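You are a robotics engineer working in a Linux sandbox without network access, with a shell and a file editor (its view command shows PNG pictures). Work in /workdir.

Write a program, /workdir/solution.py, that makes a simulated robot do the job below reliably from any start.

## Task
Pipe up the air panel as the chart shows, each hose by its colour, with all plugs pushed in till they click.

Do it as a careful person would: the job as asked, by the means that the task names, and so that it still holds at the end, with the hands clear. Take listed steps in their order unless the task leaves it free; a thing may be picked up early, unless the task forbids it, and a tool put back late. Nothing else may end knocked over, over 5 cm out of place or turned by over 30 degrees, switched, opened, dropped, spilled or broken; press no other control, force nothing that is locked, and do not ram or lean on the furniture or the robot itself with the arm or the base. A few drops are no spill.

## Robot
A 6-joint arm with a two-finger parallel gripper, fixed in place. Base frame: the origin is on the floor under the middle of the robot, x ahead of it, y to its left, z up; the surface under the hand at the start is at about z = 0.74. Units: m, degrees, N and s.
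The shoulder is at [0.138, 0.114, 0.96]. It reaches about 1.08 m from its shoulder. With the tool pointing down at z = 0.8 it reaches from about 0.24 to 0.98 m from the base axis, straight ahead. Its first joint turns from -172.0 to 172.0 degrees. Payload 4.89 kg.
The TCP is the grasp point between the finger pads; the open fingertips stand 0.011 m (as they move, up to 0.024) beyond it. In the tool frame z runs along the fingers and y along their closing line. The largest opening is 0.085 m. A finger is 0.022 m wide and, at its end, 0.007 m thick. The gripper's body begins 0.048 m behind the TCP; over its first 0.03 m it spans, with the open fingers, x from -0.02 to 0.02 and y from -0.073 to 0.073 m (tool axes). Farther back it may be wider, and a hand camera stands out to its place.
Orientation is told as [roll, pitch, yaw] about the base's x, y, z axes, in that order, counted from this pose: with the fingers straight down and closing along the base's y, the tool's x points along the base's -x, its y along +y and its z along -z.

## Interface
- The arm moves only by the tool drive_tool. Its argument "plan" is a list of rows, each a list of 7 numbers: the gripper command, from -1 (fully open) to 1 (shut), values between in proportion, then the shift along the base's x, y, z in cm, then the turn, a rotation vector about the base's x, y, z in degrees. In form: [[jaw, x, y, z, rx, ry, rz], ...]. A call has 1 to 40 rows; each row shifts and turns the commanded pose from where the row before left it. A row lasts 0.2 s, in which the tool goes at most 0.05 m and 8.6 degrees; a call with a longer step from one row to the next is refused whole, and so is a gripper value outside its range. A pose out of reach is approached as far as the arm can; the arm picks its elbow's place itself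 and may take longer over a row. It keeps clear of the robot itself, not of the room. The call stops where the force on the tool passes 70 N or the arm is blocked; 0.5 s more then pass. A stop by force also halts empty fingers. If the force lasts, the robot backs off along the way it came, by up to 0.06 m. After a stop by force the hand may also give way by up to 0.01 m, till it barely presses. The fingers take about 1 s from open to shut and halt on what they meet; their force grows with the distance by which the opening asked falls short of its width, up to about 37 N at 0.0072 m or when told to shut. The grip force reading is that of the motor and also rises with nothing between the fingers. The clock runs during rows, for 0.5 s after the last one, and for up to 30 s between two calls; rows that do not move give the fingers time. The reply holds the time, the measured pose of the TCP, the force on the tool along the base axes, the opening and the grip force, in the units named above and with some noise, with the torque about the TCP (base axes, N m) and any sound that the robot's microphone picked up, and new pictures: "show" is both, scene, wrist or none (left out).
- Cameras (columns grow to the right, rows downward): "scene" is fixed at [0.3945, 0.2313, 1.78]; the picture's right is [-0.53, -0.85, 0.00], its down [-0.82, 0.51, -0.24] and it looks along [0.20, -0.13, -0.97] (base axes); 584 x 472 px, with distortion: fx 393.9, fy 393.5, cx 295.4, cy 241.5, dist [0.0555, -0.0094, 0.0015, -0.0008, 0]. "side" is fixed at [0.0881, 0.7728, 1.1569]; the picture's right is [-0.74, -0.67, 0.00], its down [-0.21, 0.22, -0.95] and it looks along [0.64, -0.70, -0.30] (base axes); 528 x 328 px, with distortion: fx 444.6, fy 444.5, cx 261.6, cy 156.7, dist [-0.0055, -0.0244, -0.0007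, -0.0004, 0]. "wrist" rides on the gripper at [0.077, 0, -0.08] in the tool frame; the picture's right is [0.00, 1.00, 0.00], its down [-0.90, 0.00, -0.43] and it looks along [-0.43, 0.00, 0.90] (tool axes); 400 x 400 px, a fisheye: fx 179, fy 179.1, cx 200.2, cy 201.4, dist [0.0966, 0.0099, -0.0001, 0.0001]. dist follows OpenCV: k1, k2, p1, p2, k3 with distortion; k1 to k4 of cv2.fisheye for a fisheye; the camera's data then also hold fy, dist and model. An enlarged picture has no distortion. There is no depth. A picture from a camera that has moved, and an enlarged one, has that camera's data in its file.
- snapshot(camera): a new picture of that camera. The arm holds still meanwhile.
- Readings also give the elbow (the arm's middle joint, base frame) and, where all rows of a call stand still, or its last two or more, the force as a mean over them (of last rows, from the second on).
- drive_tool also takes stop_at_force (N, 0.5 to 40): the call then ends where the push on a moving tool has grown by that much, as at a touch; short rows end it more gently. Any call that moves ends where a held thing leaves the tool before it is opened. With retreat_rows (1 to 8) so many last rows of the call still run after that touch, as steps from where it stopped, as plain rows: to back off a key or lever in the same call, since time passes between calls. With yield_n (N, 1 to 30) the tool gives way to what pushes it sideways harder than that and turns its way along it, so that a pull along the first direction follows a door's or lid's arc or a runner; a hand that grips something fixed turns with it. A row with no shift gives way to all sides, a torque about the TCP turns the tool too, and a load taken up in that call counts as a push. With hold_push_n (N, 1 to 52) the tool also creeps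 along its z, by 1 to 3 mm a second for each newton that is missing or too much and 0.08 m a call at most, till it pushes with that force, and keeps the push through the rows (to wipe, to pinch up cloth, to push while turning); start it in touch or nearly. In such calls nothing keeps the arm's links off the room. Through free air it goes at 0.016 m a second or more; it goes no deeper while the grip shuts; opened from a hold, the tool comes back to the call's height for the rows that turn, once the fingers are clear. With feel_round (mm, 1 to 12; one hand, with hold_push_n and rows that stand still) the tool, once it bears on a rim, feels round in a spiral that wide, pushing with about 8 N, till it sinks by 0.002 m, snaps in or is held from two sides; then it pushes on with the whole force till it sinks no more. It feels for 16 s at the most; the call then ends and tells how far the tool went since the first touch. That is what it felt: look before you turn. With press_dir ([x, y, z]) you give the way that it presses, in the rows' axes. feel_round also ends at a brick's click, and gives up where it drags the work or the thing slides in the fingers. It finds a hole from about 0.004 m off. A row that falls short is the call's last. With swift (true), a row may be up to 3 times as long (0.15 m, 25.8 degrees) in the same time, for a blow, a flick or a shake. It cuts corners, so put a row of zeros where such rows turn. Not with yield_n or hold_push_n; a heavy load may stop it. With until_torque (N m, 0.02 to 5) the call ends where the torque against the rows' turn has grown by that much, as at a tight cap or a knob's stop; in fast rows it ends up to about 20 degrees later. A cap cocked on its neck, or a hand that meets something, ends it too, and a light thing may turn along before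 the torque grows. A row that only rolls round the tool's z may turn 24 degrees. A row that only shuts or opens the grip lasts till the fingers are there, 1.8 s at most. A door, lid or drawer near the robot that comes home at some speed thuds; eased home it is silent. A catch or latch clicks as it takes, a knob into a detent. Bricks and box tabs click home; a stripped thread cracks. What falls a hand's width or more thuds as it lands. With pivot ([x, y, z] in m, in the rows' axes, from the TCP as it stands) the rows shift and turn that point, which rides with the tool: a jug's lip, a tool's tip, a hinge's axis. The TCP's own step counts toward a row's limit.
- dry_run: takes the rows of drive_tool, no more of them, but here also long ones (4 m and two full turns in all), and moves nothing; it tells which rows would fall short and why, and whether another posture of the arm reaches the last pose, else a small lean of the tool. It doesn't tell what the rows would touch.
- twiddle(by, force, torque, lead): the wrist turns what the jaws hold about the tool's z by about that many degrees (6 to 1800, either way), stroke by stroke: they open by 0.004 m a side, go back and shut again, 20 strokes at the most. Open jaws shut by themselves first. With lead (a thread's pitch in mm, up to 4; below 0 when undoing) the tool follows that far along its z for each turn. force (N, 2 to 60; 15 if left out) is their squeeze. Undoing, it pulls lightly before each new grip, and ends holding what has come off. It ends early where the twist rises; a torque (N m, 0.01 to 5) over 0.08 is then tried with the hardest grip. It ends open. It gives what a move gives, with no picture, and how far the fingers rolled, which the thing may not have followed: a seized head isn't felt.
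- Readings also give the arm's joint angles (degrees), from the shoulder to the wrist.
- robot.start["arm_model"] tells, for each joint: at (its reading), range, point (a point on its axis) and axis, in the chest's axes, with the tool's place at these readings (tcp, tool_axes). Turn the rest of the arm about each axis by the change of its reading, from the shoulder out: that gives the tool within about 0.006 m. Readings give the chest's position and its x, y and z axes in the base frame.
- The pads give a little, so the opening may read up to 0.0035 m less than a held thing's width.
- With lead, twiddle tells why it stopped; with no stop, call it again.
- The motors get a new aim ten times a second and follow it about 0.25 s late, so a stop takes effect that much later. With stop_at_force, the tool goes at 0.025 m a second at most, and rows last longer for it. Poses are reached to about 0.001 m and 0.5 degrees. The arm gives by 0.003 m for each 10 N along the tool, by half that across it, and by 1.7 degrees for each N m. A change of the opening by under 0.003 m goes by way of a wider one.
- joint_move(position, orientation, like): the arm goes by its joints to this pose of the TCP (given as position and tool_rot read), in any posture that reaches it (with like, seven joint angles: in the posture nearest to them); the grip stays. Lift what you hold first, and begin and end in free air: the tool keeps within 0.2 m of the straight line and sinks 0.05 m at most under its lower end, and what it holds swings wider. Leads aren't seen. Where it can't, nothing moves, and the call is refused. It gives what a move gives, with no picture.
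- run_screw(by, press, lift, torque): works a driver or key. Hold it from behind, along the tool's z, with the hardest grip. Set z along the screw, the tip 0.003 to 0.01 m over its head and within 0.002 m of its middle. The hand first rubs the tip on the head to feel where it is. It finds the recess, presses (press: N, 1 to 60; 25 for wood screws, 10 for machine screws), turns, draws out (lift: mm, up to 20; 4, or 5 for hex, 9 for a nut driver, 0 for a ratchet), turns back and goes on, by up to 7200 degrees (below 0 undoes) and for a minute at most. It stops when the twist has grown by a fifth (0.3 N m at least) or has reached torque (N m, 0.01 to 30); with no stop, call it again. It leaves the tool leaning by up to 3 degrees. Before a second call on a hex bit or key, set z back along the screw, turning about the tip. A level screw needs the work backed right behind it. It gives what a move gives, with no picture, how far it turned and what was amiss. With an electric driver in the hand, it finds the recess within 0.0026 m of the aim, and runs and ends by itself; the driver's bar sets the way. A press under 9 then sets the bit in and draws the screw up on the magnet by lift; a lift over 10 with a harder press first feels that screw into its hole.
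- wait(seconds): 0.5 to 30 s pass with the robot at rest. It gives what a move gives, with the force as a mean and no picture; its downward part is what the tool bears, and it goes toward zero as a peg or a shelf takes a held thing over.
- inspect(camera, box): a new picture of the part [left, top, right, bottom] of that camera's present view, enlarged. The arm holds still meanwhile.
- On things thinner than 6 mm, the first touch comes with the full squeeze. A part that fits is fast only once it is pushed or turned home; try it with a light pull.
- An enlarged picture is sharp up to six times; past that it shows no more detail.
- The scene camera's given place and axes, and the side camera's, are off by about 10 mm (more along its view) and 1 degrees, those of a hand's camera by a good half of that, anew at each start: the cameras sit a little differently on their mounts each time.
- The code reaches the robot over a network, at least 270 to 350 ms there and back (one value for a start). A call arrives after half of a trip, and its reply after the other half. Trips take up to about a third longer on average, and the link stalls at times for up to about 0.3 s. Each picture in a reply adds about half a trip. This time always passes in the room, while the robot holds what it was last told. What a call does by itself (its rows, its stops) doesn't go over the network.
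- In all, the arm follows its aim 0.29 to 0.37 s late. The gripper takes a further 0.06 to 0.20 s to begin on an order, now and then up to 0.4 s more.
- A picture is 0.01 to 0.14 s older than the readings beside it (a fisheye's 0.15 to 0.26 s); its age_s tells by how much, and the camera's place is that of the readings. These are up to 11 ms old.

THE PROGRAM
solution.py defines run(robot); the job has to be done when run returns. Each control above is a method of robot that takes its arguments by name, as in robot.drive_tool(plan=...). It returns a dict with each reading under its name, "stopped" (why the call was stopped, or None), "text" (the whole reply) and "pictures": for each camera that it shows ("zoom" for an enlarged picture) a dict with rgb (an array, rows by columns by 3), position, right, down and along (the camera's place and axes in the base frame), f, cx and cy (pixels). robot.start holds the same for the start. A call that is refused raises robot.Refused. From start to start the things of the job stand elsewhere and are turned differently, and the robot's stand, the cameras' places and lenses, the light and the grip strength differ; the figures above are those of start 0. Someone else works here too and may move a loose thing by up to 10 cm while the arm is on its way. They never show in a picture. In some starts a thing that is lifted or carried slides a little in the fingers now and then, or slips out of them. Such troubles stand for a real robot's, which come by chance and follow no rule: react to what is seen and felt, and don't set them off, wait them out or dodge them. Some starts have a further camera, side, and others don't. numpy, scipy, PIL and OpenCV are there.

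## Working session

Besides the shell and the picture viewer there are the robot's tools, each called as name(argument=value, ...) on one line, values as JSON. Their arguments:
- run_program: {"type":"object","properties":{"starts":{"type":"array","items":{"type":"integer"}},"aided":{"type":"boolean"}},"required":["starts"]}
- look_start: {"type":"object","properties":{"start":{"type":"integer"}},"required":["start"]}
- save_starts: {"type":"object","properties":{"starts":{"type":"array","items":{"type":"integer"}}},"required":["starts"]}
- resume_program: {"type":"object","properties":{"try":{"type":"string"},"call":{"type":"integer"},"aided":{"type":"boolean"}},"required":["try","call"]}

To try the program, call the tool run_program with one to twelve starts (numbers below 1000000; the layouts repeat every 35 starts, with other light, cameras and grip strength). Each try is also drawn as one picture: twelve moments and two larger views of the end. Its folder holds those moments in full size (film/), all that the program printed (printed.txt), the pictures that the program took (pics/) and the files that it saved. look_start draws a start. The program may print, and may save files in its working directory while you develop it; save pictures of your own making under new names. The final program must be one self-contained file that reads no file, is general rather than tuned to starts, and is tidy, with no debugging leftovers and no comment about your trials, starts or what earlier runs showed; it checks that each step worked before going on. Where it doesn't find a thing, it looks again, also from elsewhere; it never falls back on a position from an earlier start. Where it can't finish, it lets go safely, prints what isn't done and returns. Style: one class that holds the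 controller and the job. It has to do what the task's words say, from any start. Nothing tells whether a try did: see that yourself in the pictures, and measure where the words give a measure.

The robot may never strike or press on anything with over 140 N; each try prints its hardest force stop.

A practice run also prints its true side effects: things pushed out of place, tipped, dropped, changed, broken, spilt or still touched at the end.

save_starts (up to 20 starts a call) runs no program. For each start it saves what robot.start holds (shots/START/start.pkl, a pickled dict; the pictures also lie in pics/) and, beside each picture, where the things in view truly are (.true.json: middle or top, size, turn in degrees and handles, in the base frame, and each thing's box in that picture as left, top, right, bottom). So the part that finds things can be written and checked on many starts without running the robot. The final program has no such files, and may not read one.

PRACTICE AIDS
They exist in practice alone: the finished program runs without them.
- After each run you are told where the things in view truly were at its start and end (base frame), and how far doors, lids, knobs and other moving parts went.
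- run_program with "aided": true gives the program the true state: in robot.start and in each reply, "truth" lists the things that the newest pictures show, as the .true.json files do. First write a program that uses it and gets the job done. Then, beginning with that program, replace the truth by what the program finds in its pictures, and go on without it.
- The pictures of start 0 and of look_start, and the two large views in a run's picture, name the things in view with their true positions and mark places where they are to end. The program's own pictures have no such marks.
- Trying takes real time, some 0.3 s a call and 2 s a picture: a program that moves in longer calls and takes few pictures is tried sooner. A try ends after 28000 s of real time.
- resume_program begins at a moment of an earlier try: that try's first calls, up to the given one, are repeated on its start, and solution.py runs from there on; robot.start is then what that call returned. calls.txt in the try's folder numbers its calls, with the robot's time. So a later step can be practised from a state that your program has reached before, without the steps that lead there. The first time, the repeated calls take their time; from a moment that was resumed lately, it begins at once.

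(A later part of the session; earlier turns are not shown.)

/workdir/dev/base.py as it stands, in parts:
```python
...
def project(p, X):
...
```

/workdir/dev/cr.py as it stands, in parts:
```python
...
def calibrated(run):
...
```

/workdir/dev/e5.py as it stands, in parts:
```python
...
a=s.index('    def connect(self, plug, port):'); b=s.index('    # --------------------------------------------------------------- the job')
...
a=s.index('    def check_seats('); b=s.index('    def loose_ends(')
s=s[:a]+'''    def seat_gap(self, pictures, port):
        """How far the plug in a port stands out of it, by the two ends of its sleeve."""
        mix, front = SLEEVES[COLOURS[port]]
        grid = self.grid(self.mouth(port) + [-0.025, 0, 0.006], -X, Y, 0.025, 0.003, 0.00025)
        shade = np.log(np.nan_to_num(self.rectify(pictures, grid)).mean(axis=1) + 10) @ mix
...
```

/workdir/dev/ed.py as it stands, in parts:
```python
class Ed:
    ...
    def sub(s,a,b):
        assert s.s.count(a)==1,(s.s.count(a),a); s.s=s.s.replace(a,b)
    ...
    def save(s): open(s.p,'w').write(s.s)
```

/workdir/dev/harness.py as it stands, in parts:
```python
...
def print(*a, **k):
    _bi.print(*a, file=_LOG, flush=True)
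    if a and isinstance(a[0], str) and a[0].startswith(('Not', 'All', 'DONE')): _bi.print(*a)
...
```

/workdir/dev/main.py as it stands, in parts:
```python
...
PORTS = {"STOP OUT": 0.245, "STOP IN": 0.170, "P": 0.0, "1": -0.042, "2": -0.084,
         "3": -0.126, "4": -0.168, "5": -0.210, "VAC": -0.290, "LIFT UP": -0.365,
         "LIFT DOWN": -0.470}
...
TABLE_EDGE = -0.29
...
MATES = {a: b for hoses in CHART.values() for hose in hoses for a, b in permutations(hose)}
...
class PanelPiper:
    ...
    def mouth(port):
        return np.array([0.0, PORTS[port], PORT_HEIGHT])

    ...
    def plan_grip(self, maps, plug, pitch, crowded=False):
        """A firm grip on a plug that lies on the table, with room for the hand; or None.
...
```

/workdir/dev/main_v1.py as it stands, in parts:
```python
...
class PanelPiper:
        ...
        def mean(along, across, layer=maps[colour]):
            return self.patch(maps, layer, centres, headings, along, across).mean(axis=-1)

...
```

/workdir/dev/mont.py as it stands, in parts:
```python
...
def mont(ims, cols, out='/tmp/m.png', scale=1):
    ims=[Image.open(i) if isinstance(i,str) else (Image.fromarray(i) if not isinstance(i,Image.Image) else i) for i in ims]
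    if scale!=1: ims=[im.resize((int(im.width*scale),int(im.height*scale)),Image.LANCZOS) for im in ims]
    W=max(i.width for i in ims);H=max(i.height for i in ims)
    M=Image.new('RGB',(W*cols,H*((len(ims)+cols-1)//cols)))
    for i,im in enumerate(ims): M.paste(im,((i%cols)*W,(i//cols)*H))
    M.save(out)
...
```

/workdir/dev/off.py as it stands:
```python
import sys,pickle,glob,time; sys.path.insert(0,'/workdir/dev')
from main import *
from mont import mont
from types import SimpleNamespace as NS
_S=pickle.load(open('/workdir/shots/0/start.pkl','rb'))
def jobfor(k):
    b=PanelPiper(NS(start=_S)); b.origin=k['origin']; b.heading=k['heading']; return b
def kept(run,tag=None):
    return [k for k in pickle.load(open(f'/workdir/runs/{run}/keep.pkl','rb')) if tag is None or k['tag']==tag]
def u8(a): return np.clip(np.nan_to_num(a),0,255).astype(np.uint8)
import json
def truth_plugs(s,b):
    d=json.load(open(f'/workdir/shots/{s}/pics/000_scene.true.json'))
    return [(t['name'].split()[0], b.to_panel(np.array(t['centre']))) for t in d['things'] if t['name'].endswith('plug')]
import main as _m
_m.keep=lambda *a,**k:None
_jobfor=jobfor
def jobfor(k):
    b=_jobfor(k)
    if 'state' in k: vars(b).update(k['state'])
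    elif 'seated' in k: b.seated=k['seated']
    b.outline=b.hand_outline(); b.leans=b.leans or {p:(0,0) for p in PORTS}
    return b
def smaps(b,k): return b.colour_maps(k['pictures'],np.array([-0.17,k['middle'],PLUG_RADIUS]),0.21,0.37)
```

View /tmp/a.png

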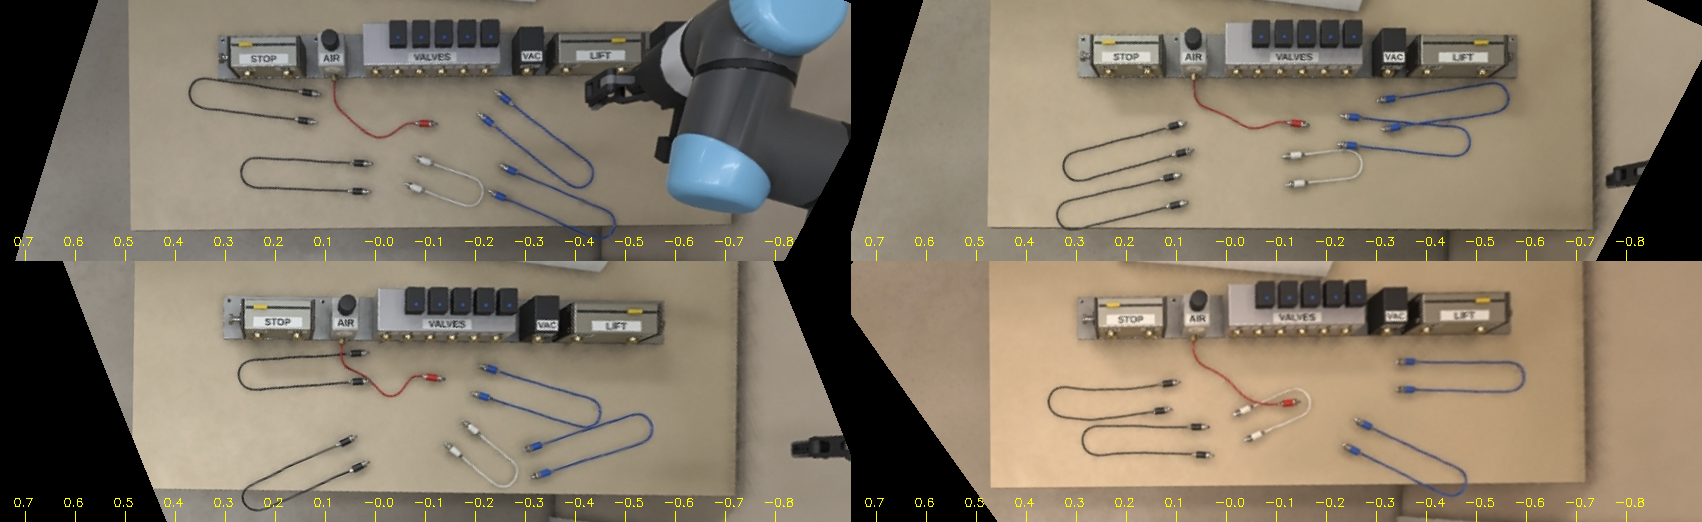

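```bash
cd /workdir; grep -H "^calib" runs/0[1-3]*/log.txt | python3 -c "
import sys,re,numpy as np
seen={}
for l in sys.stdin:
    s=int(re.search(r'start(\d+)',l).group(1)); a=re.findall(r'\[([^\]]*)\]',l)
    n=eval('['+a[0]+']'); e=np.array(a[1].split(),float); miss=float(l.split(']')[1].split()[0])
    seen.setdefault(s,[]).append((n,miss,e))
E=np.array([v[-1][2] for v in seen.values()]); print(len(E),'sd',E.std(0).round(1),'mean',E.mean(0).round(1),'max',abs(E).max(0))
for s,v in sorted(seen.items(),key=lambda kv:-np.linalg.norm(kv[1][-1][2][:3]))[:12]: print(s,v[-1])
print('odd'); 
for s,v in seen.items():
    for n,m,e in v:
        if min(n)==0 or m>0.6: print(s,n,m,e)
"; for r in runs/031_* runs/036_* runs/037_*; do echo -n "$(grep -c snapshot $r/calls.txt) "; done
```

```text
100 sd [3.4 3.1 6.5 6.3 5.8 5.6] mean [-0.2 -0.5 -1.1  0.2  1.2  0.2] max [10.7  9.2 16.8 19.4 15.3 14. ]
14 ([2, 6, 3, 0, 4, 4, 4, 4], 0.38, array([ -3.8,   0. , -16.8,   2. , -10.4,  -1.9]))
137 ([2, 5, 3, 1, 4, 4, 4, 4], 0.3, array([-4.6,  0.6, 16.1, -5.4, -0.9,  1.4]))
114 ([2, 6, 3, 1, 4, 4, 4, 4], 0.3, array([ -7.2,  -5.7, -13.7,  -4.8,  -8.5,   2.1]))
141 ([2, 6, 3, 0, 4, 4, 4, 4], 0.33, array([ 2.1, -0.5, 16.2,  4.1, 10.7,  9.5]))
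11 ([2, 6, 3, 0, 4, 4, 4, 4], 0.24, array([ 1.6, -0.2, 15.7, 10.9,  6.4, -4. ]))
119 ([2, 6, 3, 0, 3, 4, 4, 4], 0.28, array([  3.2,   3.1, -15.1,  -2.9,   3.4, -10.5]))
133 ([2, 6, 3, 1, 4, 4, 4, 4], 0.33, array([ 4.5,  1. , 14.4,  2.7,  2.7, -5.6]))
58 ([2, 6, 3, 0, 4, 4, 4, 4], 0.55, array([  1. ,  -6.1, -11.6,  13.1,   1.7,   4.6]))
148 ([2, 6, 3, 0, 4, 4, 4, 4], 0.33, array([  1.8,  -3.2, -12.2,   7.3,  -1.1,   1.2]))
7 ([2, 5, 3, 1, 4, 4, 4, 4], 0.4, array([ -5.8,   1. , -11.1,   1.1,  -2.9,   2.8]))
126 ([2, 6, 3, 1, 3, 4, 4, 4], 0.32, array([ 6.8,  0.6, 10.5, -1.6,  4.6, 12.1]))
10 ([2, 6, 3, 0, 4, 4, 4, 4], 0.28, array([ -2.6,  -2.8, -11.5,   4.5,   2.7,  -2.5]))
odd
32 [2, 6, 3, 0, 4, 4, 4, 4] 0.22 [ 1.9 -1.7 -3.2 -1.   3.6 -7.6]
13 [2, 6, 3, 0, 4, 4, 4, 4] 0.41 [-1.1  0.1 -4.2  5.4  0.8 -4.1]
13 [2, 6, 3, 0, 4, 4, 4, 4] 0.43 [-0.9 -0.1 -4.3  4.7  0.2 -4. ]
13 [2, 6, 3, 0, 4, 4, 4, 4] 0.46 [-1.   0.1 -4.3  5.3  1.1 -4.5]
25 [2, 6, 3, 0, 4, 4, 4, 4] 0.39 [-3.   0.7 -2.2 -5.4  0.1  2.3]
25 [2, 6, 3, 0, 4, 4, 4, 4] 0.36 [-3.5  0.4 -2.1 -6.2  1.4  1.8]
25 [2, 6, 3, 0, 4, 4, 4, 4] 0.43 [-3.1  0.9 -2.2 -4.8  0.5  2.1]
29 [2, 6, 3, 0, 4, 4, 4, 4] 0.36 [ 2.3 -3.  -7.4  4.   9.9 -0.1]
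29 [2, 6, 3, 0, 4, 4, 4, 4] 0.32 [ 2.2 -3.  -7.4  3.9 10.2 -0.2]
31 [2, 5, 4, 0, 4, 4, 4, 4] 0.31 [ 1.3 -2.5 -2.8 -0.5  5.2  6. ]
31 [2, 5, 4, 0, 4, 4, 4, 4] 0.31 [ 1.3 -2.5 -2.9 -0.9  5.4  6.1]
31 [2, 5, 4, 0, 4, 4, 4, 4] 0.33 [ 1.4 -2.5 -2.9 -0.7  4.7  6.2]
18 [2, 6, 3, 0, 4, 4, 4, 4] 0.32 [-1.8 -6.5 -3.3 10.   0.   1.6]
3 [2, 6, 3, 0, 4, 4, 4, 4] 0.37 [-0.6  1.3 -4.7 10.5 -5.4 11.5]
3 [2, 6, 3, 0, 4, 4, 4, 4] 0.2 [-0.6  1.5 -4.5 10.5 -7.  11.5]
4 [2, 6, 3, 0, 4, 4, 4, 4] 0.36 [ 0.8  3.2 -5.3 17.7 -3.1 -2.6]
4 [2, 6, 3, 0, 4, 4, 4, 4] 0.23 [ 1.3  3.3 -5.1 19.4 -4.7 -3.3]
1 [2, 6, 3, 0, 4, 4, 4, 4] 0.31 [-3.5 -0.4 -7.2  1.  -4.2 -1.1]
10 [2, 6, 3, 0, 4, 4, 4, 4] 0.28 [ -2.6  -2.8 -11.5   4.5   2.7  -2.5]
11 [2, 6, 3, 0, 4, 4, 4, 4] 0.24 [ 1.6 -0.2 15.7 10.9  6.4 -4. ]
2 [2, 6, 3, 0, 4, 4, 4, 4] 0.19 [ 1.7 -2.4 -3.7 -3.1  6.  -4.6]
2 [2, 6, 3, 0, 4, 4, 4, 4] 0.25 [ 1.5 -2.  -3.9 -4.   7.8 -5.6]
6 [2, 6, 3, 0, 4, 4, 4, 4] 0.27 [ 1.9 -0.7  3.4 -6.6  5.6  1.8]
9 [2, 6, 3, 0, 4, 4, 4, 4] 0.19 [ -3.1   1.4  -4.6   4.5   0.  -12.5]
14 [2, 6, 3, 0, 4, 4, 4, 4] 0.38 [ -3.8   0.  -16.8   2.  -10.4  -1.9]
15 [2, 5, 3, 0, 4, 4, 4, 4] 0.39 [ -2.7  -0.2  -3.6 -14.4  -3.3   1.1]
16 [2, 6, 3, 0, 4, 4, 4, 4] 0.21 [ -0.4   1.3  -2.    4.8   3.1 -10.3]
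17 [2, 6, 3, 0, 4, 4, 4, 4] 0.26 [ 0.1 -0.2  0.5 -8.5  3.2  8.3]
19 [2, 6, 3, 0, 4, 4, 4, 4] 0.33 [ 1.1 -3.5  6.4 -5.7  2.1 -0.7]
20 [2, 6, 3, 0, 4, 4, 4, 4] 0.28 [-4.8 -0.2 -0.  -2.6 -0.2  8.7]
22 [2, 5, 3, 0, 4, 4, 4, 4] 0.32 [ -4.1  -3.2  -3.5 -10.4  -7.8   0.3]
23 [2, 6, 3, 0, 4, 4, 4, 4] 0.26 [ 1.5 -1.1 -3.6  4.1 10.4 -5.4]
49 [2, 5, 3, 0, 4, 4, 4, 4] 0.29 [-1.5 -0.1  2.1 -1.2 -6.2  8.5]
59 [2, 6, 3, 0, 4, 4, 4, 4] 0.26 [ 4.1 -2.   7.6 13.9  2.4  2.7]
59 [2, 6, 3, 0, 4, 4, 4, 4] 0.22 [ 4.6 -2.3  7.6 12.1  0.6  2.4]
61 [2, 5, 2, 0, 4, 4, 4, 4] 0.37 [-0.9  3.1 -0.1 -1.4 -3.1  7.2]
61 [2, 5, 2, 0, 4, 4, 4, 4] 0.33 [-1.3  2.7  0.  -1.3 -1.2  6.7]
62 [2, 6, 3, 0, 4, 4, 4, 4] 0.21 [ 0.  -3.1 -6.7  0.3 -1.9 -0.2]
62 [2, 6, 3, 0, 4, 4, 4, 4] 0.19 [ 0.1 -3.2 -6.5  0.2 -0.8 -0.5]
62 [2, 6, 3, 0, 4, 4, 4, 4] 0.19 [ 0.1 -3.1 -6.8  0.4 -2.2  0.1]
63 [2, 6, 3, 0, 4, 4, 4, 4] 0.27 [  0.7  -3.1   2.6 -11.4   5.4   0.1]
63 [2, 6, 3, 0, 4, 4, 4, 4] 0.21 [  1.   -3.2   2.8 -11.6   2.2   0.8]
65 [2, 6, 3, 0, 4, 4, 4, 4] 0.93 [ 0.2 -2.3 -1.3 12.1  5.3 -2.4]
68 [2, 6, 3, 0, 4, 4, 4, 4] 0.3 [ 1.9 -1.4  6.1 -1.  -7.4  8.5]
68 [2, 6, 3, 0, 4, 4, 4, 4] 0.24 [ 1.7 -1.3  6.1 -0.4 -6.5  8.8]
69 [2, 6, 3, 0, 4, 4, 4, 4] 0.17 [ 1.3 -2.5 -0.9  3.  -2.4 -3. ]
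105 [2, 5, 3, 0, 4, 4, 4, 4] 0.26 [-1.8 -3.3  0.   3.3  8.8  0.2]
105 [2, 5, 3, 0, 4, 4, 4, 4] 0.31 [-1.7 -3.5 -0.   2.3  8.2  0.3]
106 [2, 6, 3, 0, 4, 4, 4, 4] 0.19 [ 0.6 -0.8  1.6  3.8 -3.8 -2.2]
106 [2, 6, 3, 0, 4, 4, 4, 4] 0.17 [ 0.9 -1.1  1.4  2.1 -5.1 -3. ]
107 [2, 6, 3, 0, 4, 4, 4, 4] 0.34 [ 3.4 -2.7  5.6 -8.4  1.6 -0.9]
107 [2, 6, 3, 0, 4, 4, 4, 4] 0.26 [ 3.5 -2.4  5.6 -7.1  1.1 -0.5]
108 [2, 6, 3, 0, 4, 4, 4, 4] 0.4 [ 1.4  3.2  0.8  3.8 -3.6 -6.2]
109 [2, 6, 3, 0, 4, 4, 4, 4] 0.25 [ 0.2  5.  -4.6  3.9  5.7 -2.8]
110 [2, 5, 3, 0, 4, 4, 4, 4] 0.24 [ 0.9 -2.4 -4.2 -0.3 -3.9  0.7]
111 [2, 6, 3, 0, 4, 4, 4, 4] 0.27 [-0.6  0.3  0.7 -0.6  3.5 -1. ]
113 [2, 6, 3, 0, 4, 4, 4, 4] 0.35 [-2.8  5.2  4.1  6.2 -2.8 -3.6]
115 [2, 6, 3, 0, 4, 4, 4, 4] 0.3 [ 0.   3.2 -2.8  9.  -0.9  2.9]
116 [2, 6, 3, 0, 4, 4, 4, 4] 0.26 [  0.9   0.1   1.1  -4.3 -11.2  -3.5]
117 [2, 5, 3, 0, 4, 4, 4, 4] 0.22 [ 4.6 -1.8 -0.5  7.4 -2.7 -5.5]
117 [2, 5, 3, 0, 4, 4, 4, 4] 0.24 [ 4.5 -2.5 -0.5  5.1 -2.4 -5.2]
118 [2, 6, 3, 0, 4, 4, 4, 4] 0.39 [-4.1 -1.3 -9.7 -3.7  6.6  9.9]
119 [2, 6, 3, 0, 3, 4, 4, 4] 0.27 [  3.    3.1 -15.1  -2.9   3.8 -10.4]
119 [2, 6, 3, 0, 3, 4, 4, 4] 0.28 [  3.2   3.1 -15.1  -2.9   3.4 -10.5]
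120 [2, 6, 3, 0, 4, 4, 4, 4] 0.25 [ -0.1  -2.7   0.7   3.   -4.5 -14. ]
121 [2, 6, 3, 0, 4, 4, 4, 4] 0.32 [-1.2  1.  -4.7  2.6 -0.1  8.9]
122 [2, 6, 3, 0, 4, 4, 4, 4] 0.41 [-1.4 -6.8 -9.8  1.2 -3.  -0.7]
123 [2, 6, 3, 0, 4, 4, 4, 4] 0.19 [ 3.2 -2.1 -2.9  3.   4.4  5.1]
124 [2, 6, 3, 0, 3, 4, 4, 4] 0.24 [ 4.4 -2.  -8.  -3.1  6.  -8.3]
125 [2, 6, 3, 0, 4, 4, 4, 4] 0.25 [ -0.6   0.    2.5 -11.4  13.4  -4.9]
125 [2, 6, 3, 0, 4, 4, 4, 4] 0.21 [ -1.    0.1   2.6 -11.3  15.3  -4.9]
128 [2, 6, 3, 0, 4, 4, 4, 4] 0.62 [ 5.5 -5.  -2.7  8.  -4.6 -2. ]
128 [2, 6, 3, 0, 4, 4, 4, 4] 0.27 [ 4.3 -5.5 -2.5  6.7  1.3  0.5]
163 [2, 6, 3, 0, 4, 4, 4, 4] 0.28 [ 0.2 -1.7  3.8 -6.6  0.2  3.3]
198 [2, 5, 3, 0, 4, 4, 4, 4] 0.31 [-2.6  4.9 10.4 -4.4  6.2 -5.9]
233 [2, 5, 3, 0, 4, 4, 4, 4] 0.26 [-0.2  0.4 -0.7 -6.  -2.6  3.5]
58 [2, 6, 3, 0, 4, 4, 4, 4] 0.55 [  1.   -6.1 -11.6  13.1   1.7   4.6]
93 [2, 6, 3, 0, 4, 4, 4, 4] 0.38 [-2.3 -4.1  4.9  2.8 -1.   6.6]
130 [2, 6, 3, 0, 4, 4, 4, 4] 0.26 [-2.7 -3.8 -9.2  2.5 14.   5.7]
131 [2, 6, 3, 0, 4, 4, 4, 4] 0.37 [-1.5 -2.8 -4.   7.8  2.1 -9.2]
132 [2, 6, 3, 0, 4, 4, 4, 4] 0.23 [ 2.1  1.1  9.4 -4.8  5.6 -8.3]
132 [2, 6, 3, 0, 4, 4, 4, 4] 0.31 [ 1.9  1.   9.4 -4.3  5.7 -7.8]
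135 [2, 6, 3, 0, 4, 4, 4, 4] 0.27 [ 5.7 -2.8  0.4 -0.3 -7.8  7.8]
136 [2, 5, 3, 0, 3, 4, 4, 4] 0.33 [-0.7  7.6  4.  -5.2 13.8  4.1]
137 [2, 5, 3, 0, 4, 4, 4, 4] 0.41 [-4.3  0.9 16.1 -4.8 -4.1  1.7]
138 [2, 6, 3, 0, 4, 4, 4, 4] 0.19 [ 0.9  0.9 -2.8  0.9 -7.7 -0.7]
139 [2, 6, 3, 0, 4, 4, 4, 4] 0.34 [-0.9 -0.6  9.6  5.2  2.  -0.9]
140 [2, 6, 3, 0, 4, 4, 4, 4] 0.27 [ 1.6  6.7  6.7 -7.5  1.4 -3. ]
175 [2, 6, 3, 0, 4, 4, 4, 4] 0.34 [ 2.4  0.2 -2.  -5.4  9.5 -6.4]
141 [2, 6, 3, 0, 4, 4, 4, 4] 0.33 [ 2.1 -0.5 16.2  4.1 10.7  9.5]
142 [2, 6, 3, 0, 4, 4, 4, 4] 0.21 [-3.2  0.6 -1.  -9.7 10.7  3.3]
143 [2, 6, 3, 0, 4, 4, 4, 4] 0.21 [ 1.7 -2.9  4.5  2.7 -2.9  1.8]
144 [2, 6, 3, 0, 3, 4, 4, 4] 0.17 [  2.4   1.7 -10.6  -9.8   0.1   5.3]
145 [2, 6, 3, 0, 4, 4, 4, 4] 0.22 [ 1.3  3.3 -1.2  6.6 10.  -6.1]
146 [2, 6, 3, 0, 4, 4, 4, 4] 0.37 [ 0.1 -1.7 -4.7 14.9 -2.2  9.2]
147 [2, 6, 3, 0, 4, 4, 4, 4] 0.35 [-0.3  2.  -8.9 -4.   6.  -3.6]
148 [2, 6, 3, 0, 4, 4, 4, 4] 0.33 [  1.8  -3.2 -12.2   7.3  -1.1   1.2]
149 [2, 6, 3, 0, 4, 4, 4, 4] 0.41 [-4.   4.1  0.6  8.9 11.3  3.7]
150 [2, 6, 3, 0, 4, 4, 4, 4] 0.26 [-2.2 -0.5 -4.8 -1.1 -5.1  7.8]
152 [2, 6, 3, 0, 4, 4, 4, 4] 0.24 [ 1.7  1.9 -3.5 -1.6  2.6  5.6]
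27 [2, 5, 3, 0, 4, 4, 4, 4] 0.36 [-4.7 -1.   4.  -0.6  5.5 -1.5]
307 [2, 6, 3, 0, 4, 4, 4, 4] 0.22 [-4.7 -2.2  3.2 -1.4 -1.6  1.2]
310 [2, 6, 3, 0, 4, 4, 4, 4] 0.27 [ 2.   1.1 -5.1  0.7  3.3 -7.6]
55 [2, 6, 3, 0, 4, 4, 4, 4] 0.2 [-1.7 -3.9 -1.5  0.  -4.  -2.5]
57 [2, 6, 3, 0, 4, 4, 4, 4] 0.38 [-1.9 -3.3  3.4  1.8 -4.  -0.9]
66 [2, 6, 3, 0, 4, 4, 4, 4] 0.28 [ 3.1 -1.8 -2.6 -4.2 -1.7 -1. ]
0 0 0 0 0 0 0 0 0 0 0 0 0 0 0 0 0 0 0 0 0 0 0 0 1 0 0 0 0 0 0 0 0 0 0 0 
```

```bash
cd /workdir/dev; cat > t66.py <<'E'
from cr import *
ims=[]
for run,idx in (('037_start424',(3,11,12)),('037_start425',(3,4)),('037_start428',(3,))):
    b,Z_,S=calibrated(run); Zs=list(Z_.values())
    for i in idx:
        im=Zs[i]['rgb'].copy()
        for p in PORTS: cv2.circle(im,tuple(np.clip(b.project(Zs[i],b.mouth(p)),-999,9999).astype(int).tolist()),3,(255,0,0),1)
        print(im.shape,Zs[i]['f']); ims.append(im)
mont(ims,3,'/tmp/a.png')
E
python3 t66.py | grep -v calib
```

```text
(400, 400, 3) 359.3
(400, 400, 3) 352.8
(400, 400, 3) 514.6
(400, 400, 3) 365.1
(400, 400, 3) 500.2
(400, 400, 3) 355.5
```

View /tmp/a.png

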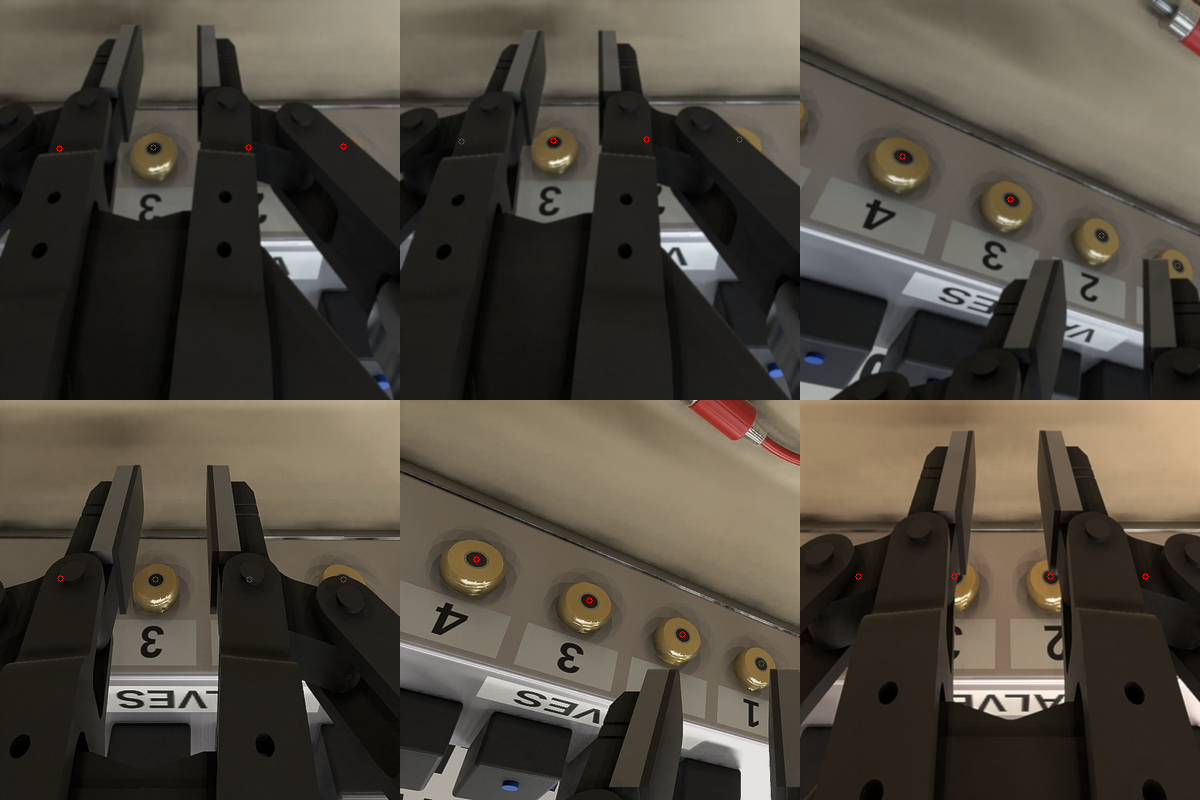

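```bash
cd /workdir/dev; cat ed.py; cat build.sh; cat job.py | head; python3 - <<'E'
from ed import Ed
e=Ed()
e.sub("""        for offset, angles in (([-0.14, 0.0, 0.11], [0, 0, 0]),
                               ([-0.16, -0.06, 0.13], [-25, 0, 35]),""","""        for offset, angles in (([-0.16, -0.06, 0.13], [-25, 0, 35]),""")
e.sub("TABLE_EDGE = -0.29\n","TABLE_EDGE, TABLE_END = -0.29, 0.475\n")
e.sub("""                 - 2 * np.maximum(TABLE_EDGE + 0.05 - np.minimum(landing[:, 0], goals[:, 0] + 0.02), 0))""",
"""                 - 2 * np.maximum(TABLE_EDGE + 0.05 - np.minimum(landing[:, 0], goals[:, 0] + 0.02), 0)
                 - 2 * np.maximum(np.maximum(landing[:, 1], goals[:, 1] - 0.04) + 0.09 - TABLE_END, 0))""")
e.sub("""                ready = mishaps < 2 and self.plan_grip(maps, end.plug, self.leans[port][0])
""","""                # A plug too near to the panel for the hand comes out before a hose can shut it in.
                if end.plug.centre[0] > -0.04 and not self.plan_grip(maps, end.plug, 0, crowded=True):
                    rank = -1
                ready = mishaps < 2 and self.plan_grip(maps, end.plug, self.leans[port][0])
""")
e.sub("""            if proud := [port for port in mendable if port in self.gaps]:""",
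"""            if proud := [port for port in mendable if port in self.gaps and MATES[port] in self.seated]:""")
e.sub("""                del self.first_gaps[port]
""","")
e.sub("""        self.mishaps.append(self.mouth(port))
""","""        self.mishaps.append(self.mouth(port))
        self.first_gaps.pop(port, None)
""")
e.save()
E
diff main_v11.py main.py; python3 t63.py diff
```

```text
class Ed:
    def __init__(s,p='main.py'): s.p=p; s.s=open(p).read()
    def sub(s,a,b):
        assert s.s.count(a)==1,(s.s.count(a),a); s.s=s.s.replace(a,b)
    def span(s,a,b,new):
        assert s.s.count(a)==1,(s.s.count(a),a); i=s.s.index(a); j=s.s.index(b,i) if b else len(s.s); s.s=s.s[:i]+new+s.s[j:]
    def save(s): open(s.p,'w').write(s.s)
#!/bin/bash
cd /workdir; cat dev/main.py dev/harness.py ${1:-dev/job.py} > solution.py; python3 -m py_compile solution.py
def develop(job):
    job.pipe_up()
18c18
< TABLE_EDGE = -0.29
---
> TABLE_EDGE, TABLE_END = -0.29, 0.475
348,349c348
<         for offset, angles in (([-0.14, 0.0, 0.11], [0, 0, 0]),
<                                ([-0.16, -0.06, 0.13], [-25, 0, 35]),
---
>         for offset, angles in (([-0.16, -0.06, 0.13], [-25, 0, 35]),
750c749,750
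<                  - 2 * np.maximum(TABLE_EDGE + 0.05 - np.minimum(landing[:, 0], goals[:, 0] + 0.02), 0))
---
>                  - 2 * np.maximum(TABLE_EDGE + 0.05 - np.minimum(landing[:, 0], goals[:, 0] + 0.02), 0)
>                  - 2 * np.maximum(np.maximum(landing[:, 1], goals[:, 1] - 0.04) + 0.09 - TABLE_END, 0))
917a918
>         self.first_gaps.pop(port, None)
997d997
<                 del self.first_gaps[port]
1072a1073,1075
>                 # A plug too near to the panel for the hand comes out before a hose can shut it in.
>                 if end.plug.centre[0] > -0.04 and not self.plan_grip(maps, end.plug, 0, crowded=True):
>                     rank = -1
1087c1090
<             if proud := [port for port in mendable if port in self.gaps]:
---
>             if proud := [port for port in mendable if port in self.gaps and MATES[port] in self.seated]:
11
```

View /tmp/a.png

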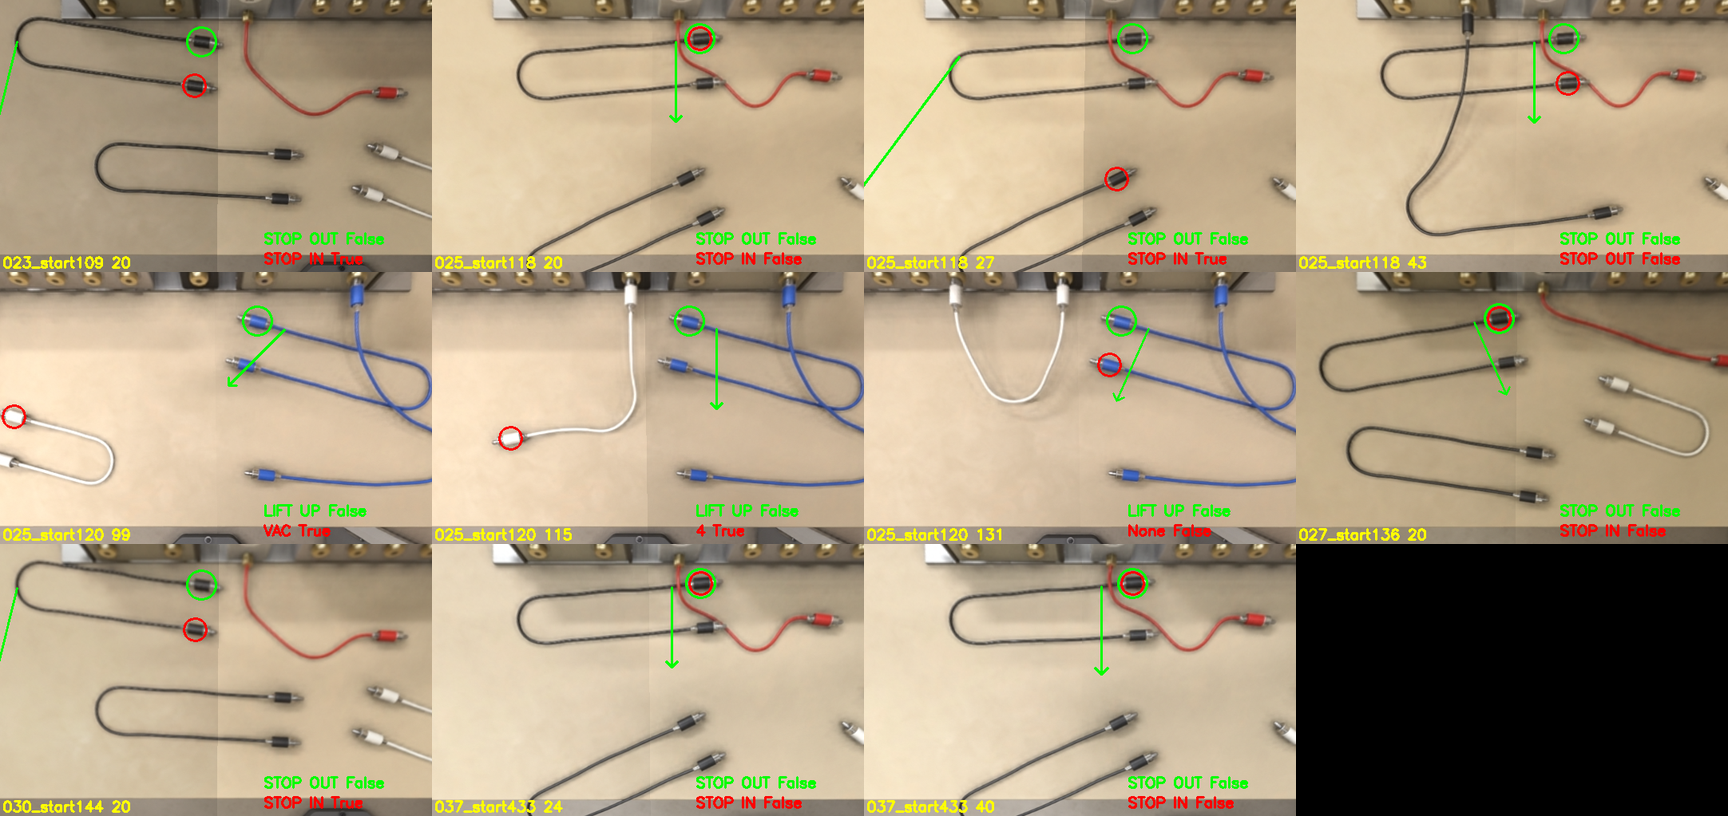

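```bash
cd /workdir/dev; sed -i 's|^                    rank = -1$|                    rank = rank / 10 - 1|' main.py; python3 cr.py 037_start433 L 0 9
```

```text
calib [2, 6, 3, 1, 4, 4, 4] 0.33 [-6.1 -2.9 -2.1  6.7  3.8  3.2] [0.7875 0.2748 0.7391] -0.08
9
```

View /tmp/cr.png

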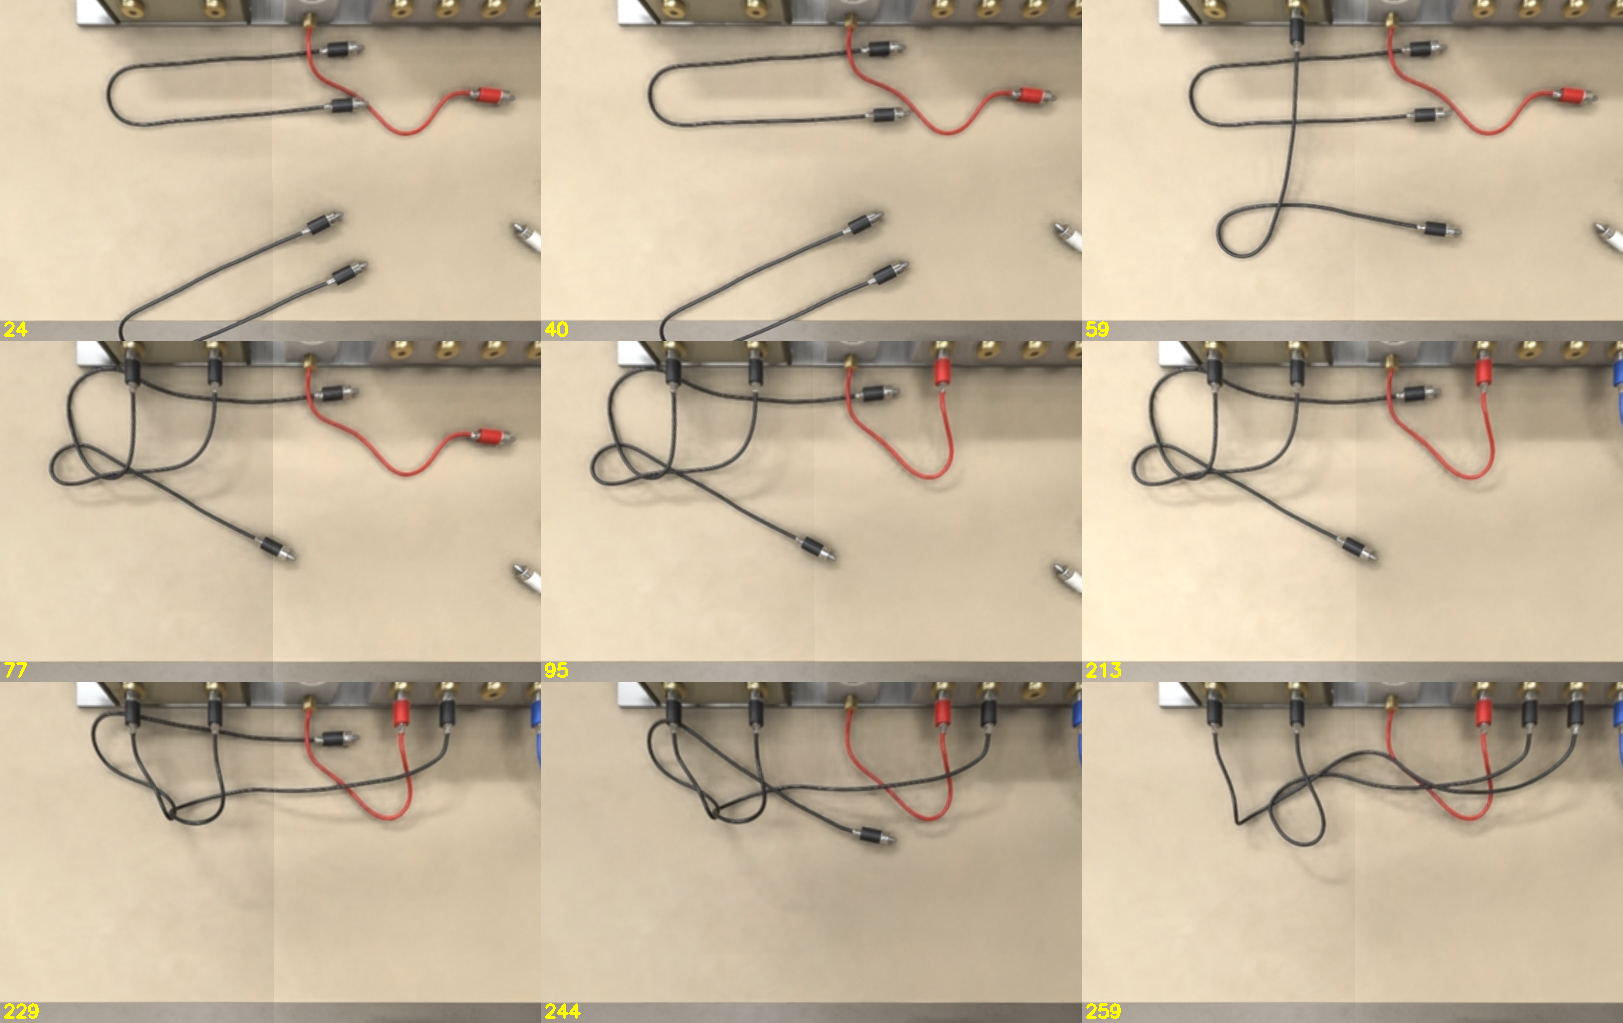

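```bash
cd /workdir; grep -n -A16 -m1 -e "-->" runs/025_start118/log.txt | cut -c1-220; sed -n 22,36p runs/037_start433/calls.txt | cut -c1-200; echo; grep -h -A14 "^tug [234] .*(0, -\?20)" runs/02[0-9]*/log.txt runs/030*/log.txt | grep -E "^tug|n1 " | cut -c1-150 | head -60
```

```text
35:--> Plug(colour='black', centre=array([-0.018,  0.055,  0.007]), heading=-84.0, score=np.float32(0.96244264)) STOP IN
36-   #21 t50.0 n13 p[0.7778, 0.2534, 0.9008] r[-0.1, 0.1, -84.3] F[-0.3, 0.0, 0.4] o0.0213 e68.7 
37-   d [1.1 0.4 0.1] [ 0.1 -0.1 -0.2]
38-   #22 inspect 
39-hover [0. 0. 0.] -2.0 0.98
40-grip None
41-tug 3 [-0.023  0.085  0.   ] -80 (0, 20) -> [-0.123  0.085] plug to [-0.118  0.055] 0.06
42-   #23 t52.3 n3 p[0.7782, 0.2825, 0.9022] r[-0.1, 0.1, -80.0] F[-0.4, 0.2, 0.2] o0.0213 e66.0 
43-   d [ 0.7 -1.1  1.5] [ 0.1 -0.1  0.1]
44-   #24 inspect 
45-   #25 t56.3 n13 p[0.6747, 0.395, 1.0414] r[0.1, -0.1, 0.0] F[0.7, -0.5, -0.5] o0.0213 e62.9 
46-   d [0.9 0.3 0.7] [-0.1  0.1  0.1]
47-   #26 inspect 
48-   #27 inspect 
49-black [([-0.244, 0.049], -62, np.float32(1.02)), ([-0.194, 0.074], -62, np.float32(1.01)), ([-0.074, 0.05], -84, np.float32(0.99)), ([-0.018, 0.054], -84, np.float32(0.97))]
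50-ways [(0, [1, 0, 3, 2]), (55, [2, 3, 0, 1]), (55, [3, 2, 1, 0])] 3
51-red [('AIR', 0, 1.0), ([-0.065, -0.097], -94, np.float32(0.86))]
22 45.4 s inspect
23 47.2 s drive_tool
24 47.6 s inspect
25 49.4 s drive_tool
26 51.5 s drive_tool
27 55.6 s drive_tool
28 57.2 s drive_tool
29 59.0 s drive_tool
30 63.2 s drive_tool
31 63.5 s inspect
32 64.0 s inspect
33 68.8 s drive_tool
34 69.1 s inspect
35 70.4 s drive_tool
36 72.6 s drive_tool

tug 2 [-0.043  0.141  0.   ] -24 (0, 20) -> [-0.123  0.141] plug to [-0.095  0.128] 0.062
   #328 t825.4 n1 p[0.8134, 0.433, 0.899] r[-0.2, -0.1, -23.8] F[-0.6, -0.6, 0.0] o0.011 e34.4 
   #331 t833.3 n1 p[0.7399, 0.4583, 0.7683] r[20.1, 0.0, -23.7] F[-0.5, -1.1, -0.6] o0.0019 e76.4 
   #333 t841.9 n1 p[0.6592, 0.4569, 0.7696] r[20.0, 0.1, -24.2] F[-0.3, -0.7, 0.9] o0.0212 e91.2 
tug 3 [-0.023  0.085  0.   ] -80 (0, 20) -> [-0.123  0.085] plug to [-0.118  0.055] 0.06
tug 2 [-0.027  0.099  0.   ] -80 (0, 20) -> [-0.167  0.099] plug to [-0.162  0.068] 0.056
   #62 t153.1 n1 p[0.7724, 0.2979, 0.9009] r[0.2, 0.2, -79.8] F[0.3, 0.2, -0.3] o0.0102 e66.3 
   #65 t161.2 n1 p[0.7516, 0.3711, 0.7672] r[20.1, -0.3, -80.3] F[-0.7, 0.5, -0.1] o0.0028 e85.6 
   #67 t172.1 n1 p[0.6105, 0.372, 0.7714] r[20.1, -0.2, -80.3] F[0.3, -0.5, 0.6] o0.0203 e108.1 
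tug 2 [-0.033  0.167  0.   ] -80 (0, 20) -> [-0.123  0.127] plug to [-0.118  0.096] 0.06
   #25 t52.6 n1 p[0.8432, 0.4046, 0.9008] r[-0.1, 0.0, -79.8] F[0.0, 0.3, -0.2] o0.011 e27.7 
   #28 t60.6 n1 p[0.8447, 0.4906, 0.7675] r[20.3, -0.1, -79.9] F[0.0, -0.2, -0.6] o0.0029 e49.1 
   #30 t69.7 n1 p[0.754, 0.4497, 0.7705] r[20.2, -0.4, -79.9] F[-0.4, -0.8, -0.2] o0.0208 e75.8 
```

```bash
cd /workdir/dev; cp main.py main_v12.py; ./build.sh
```

```text
(no output)
```

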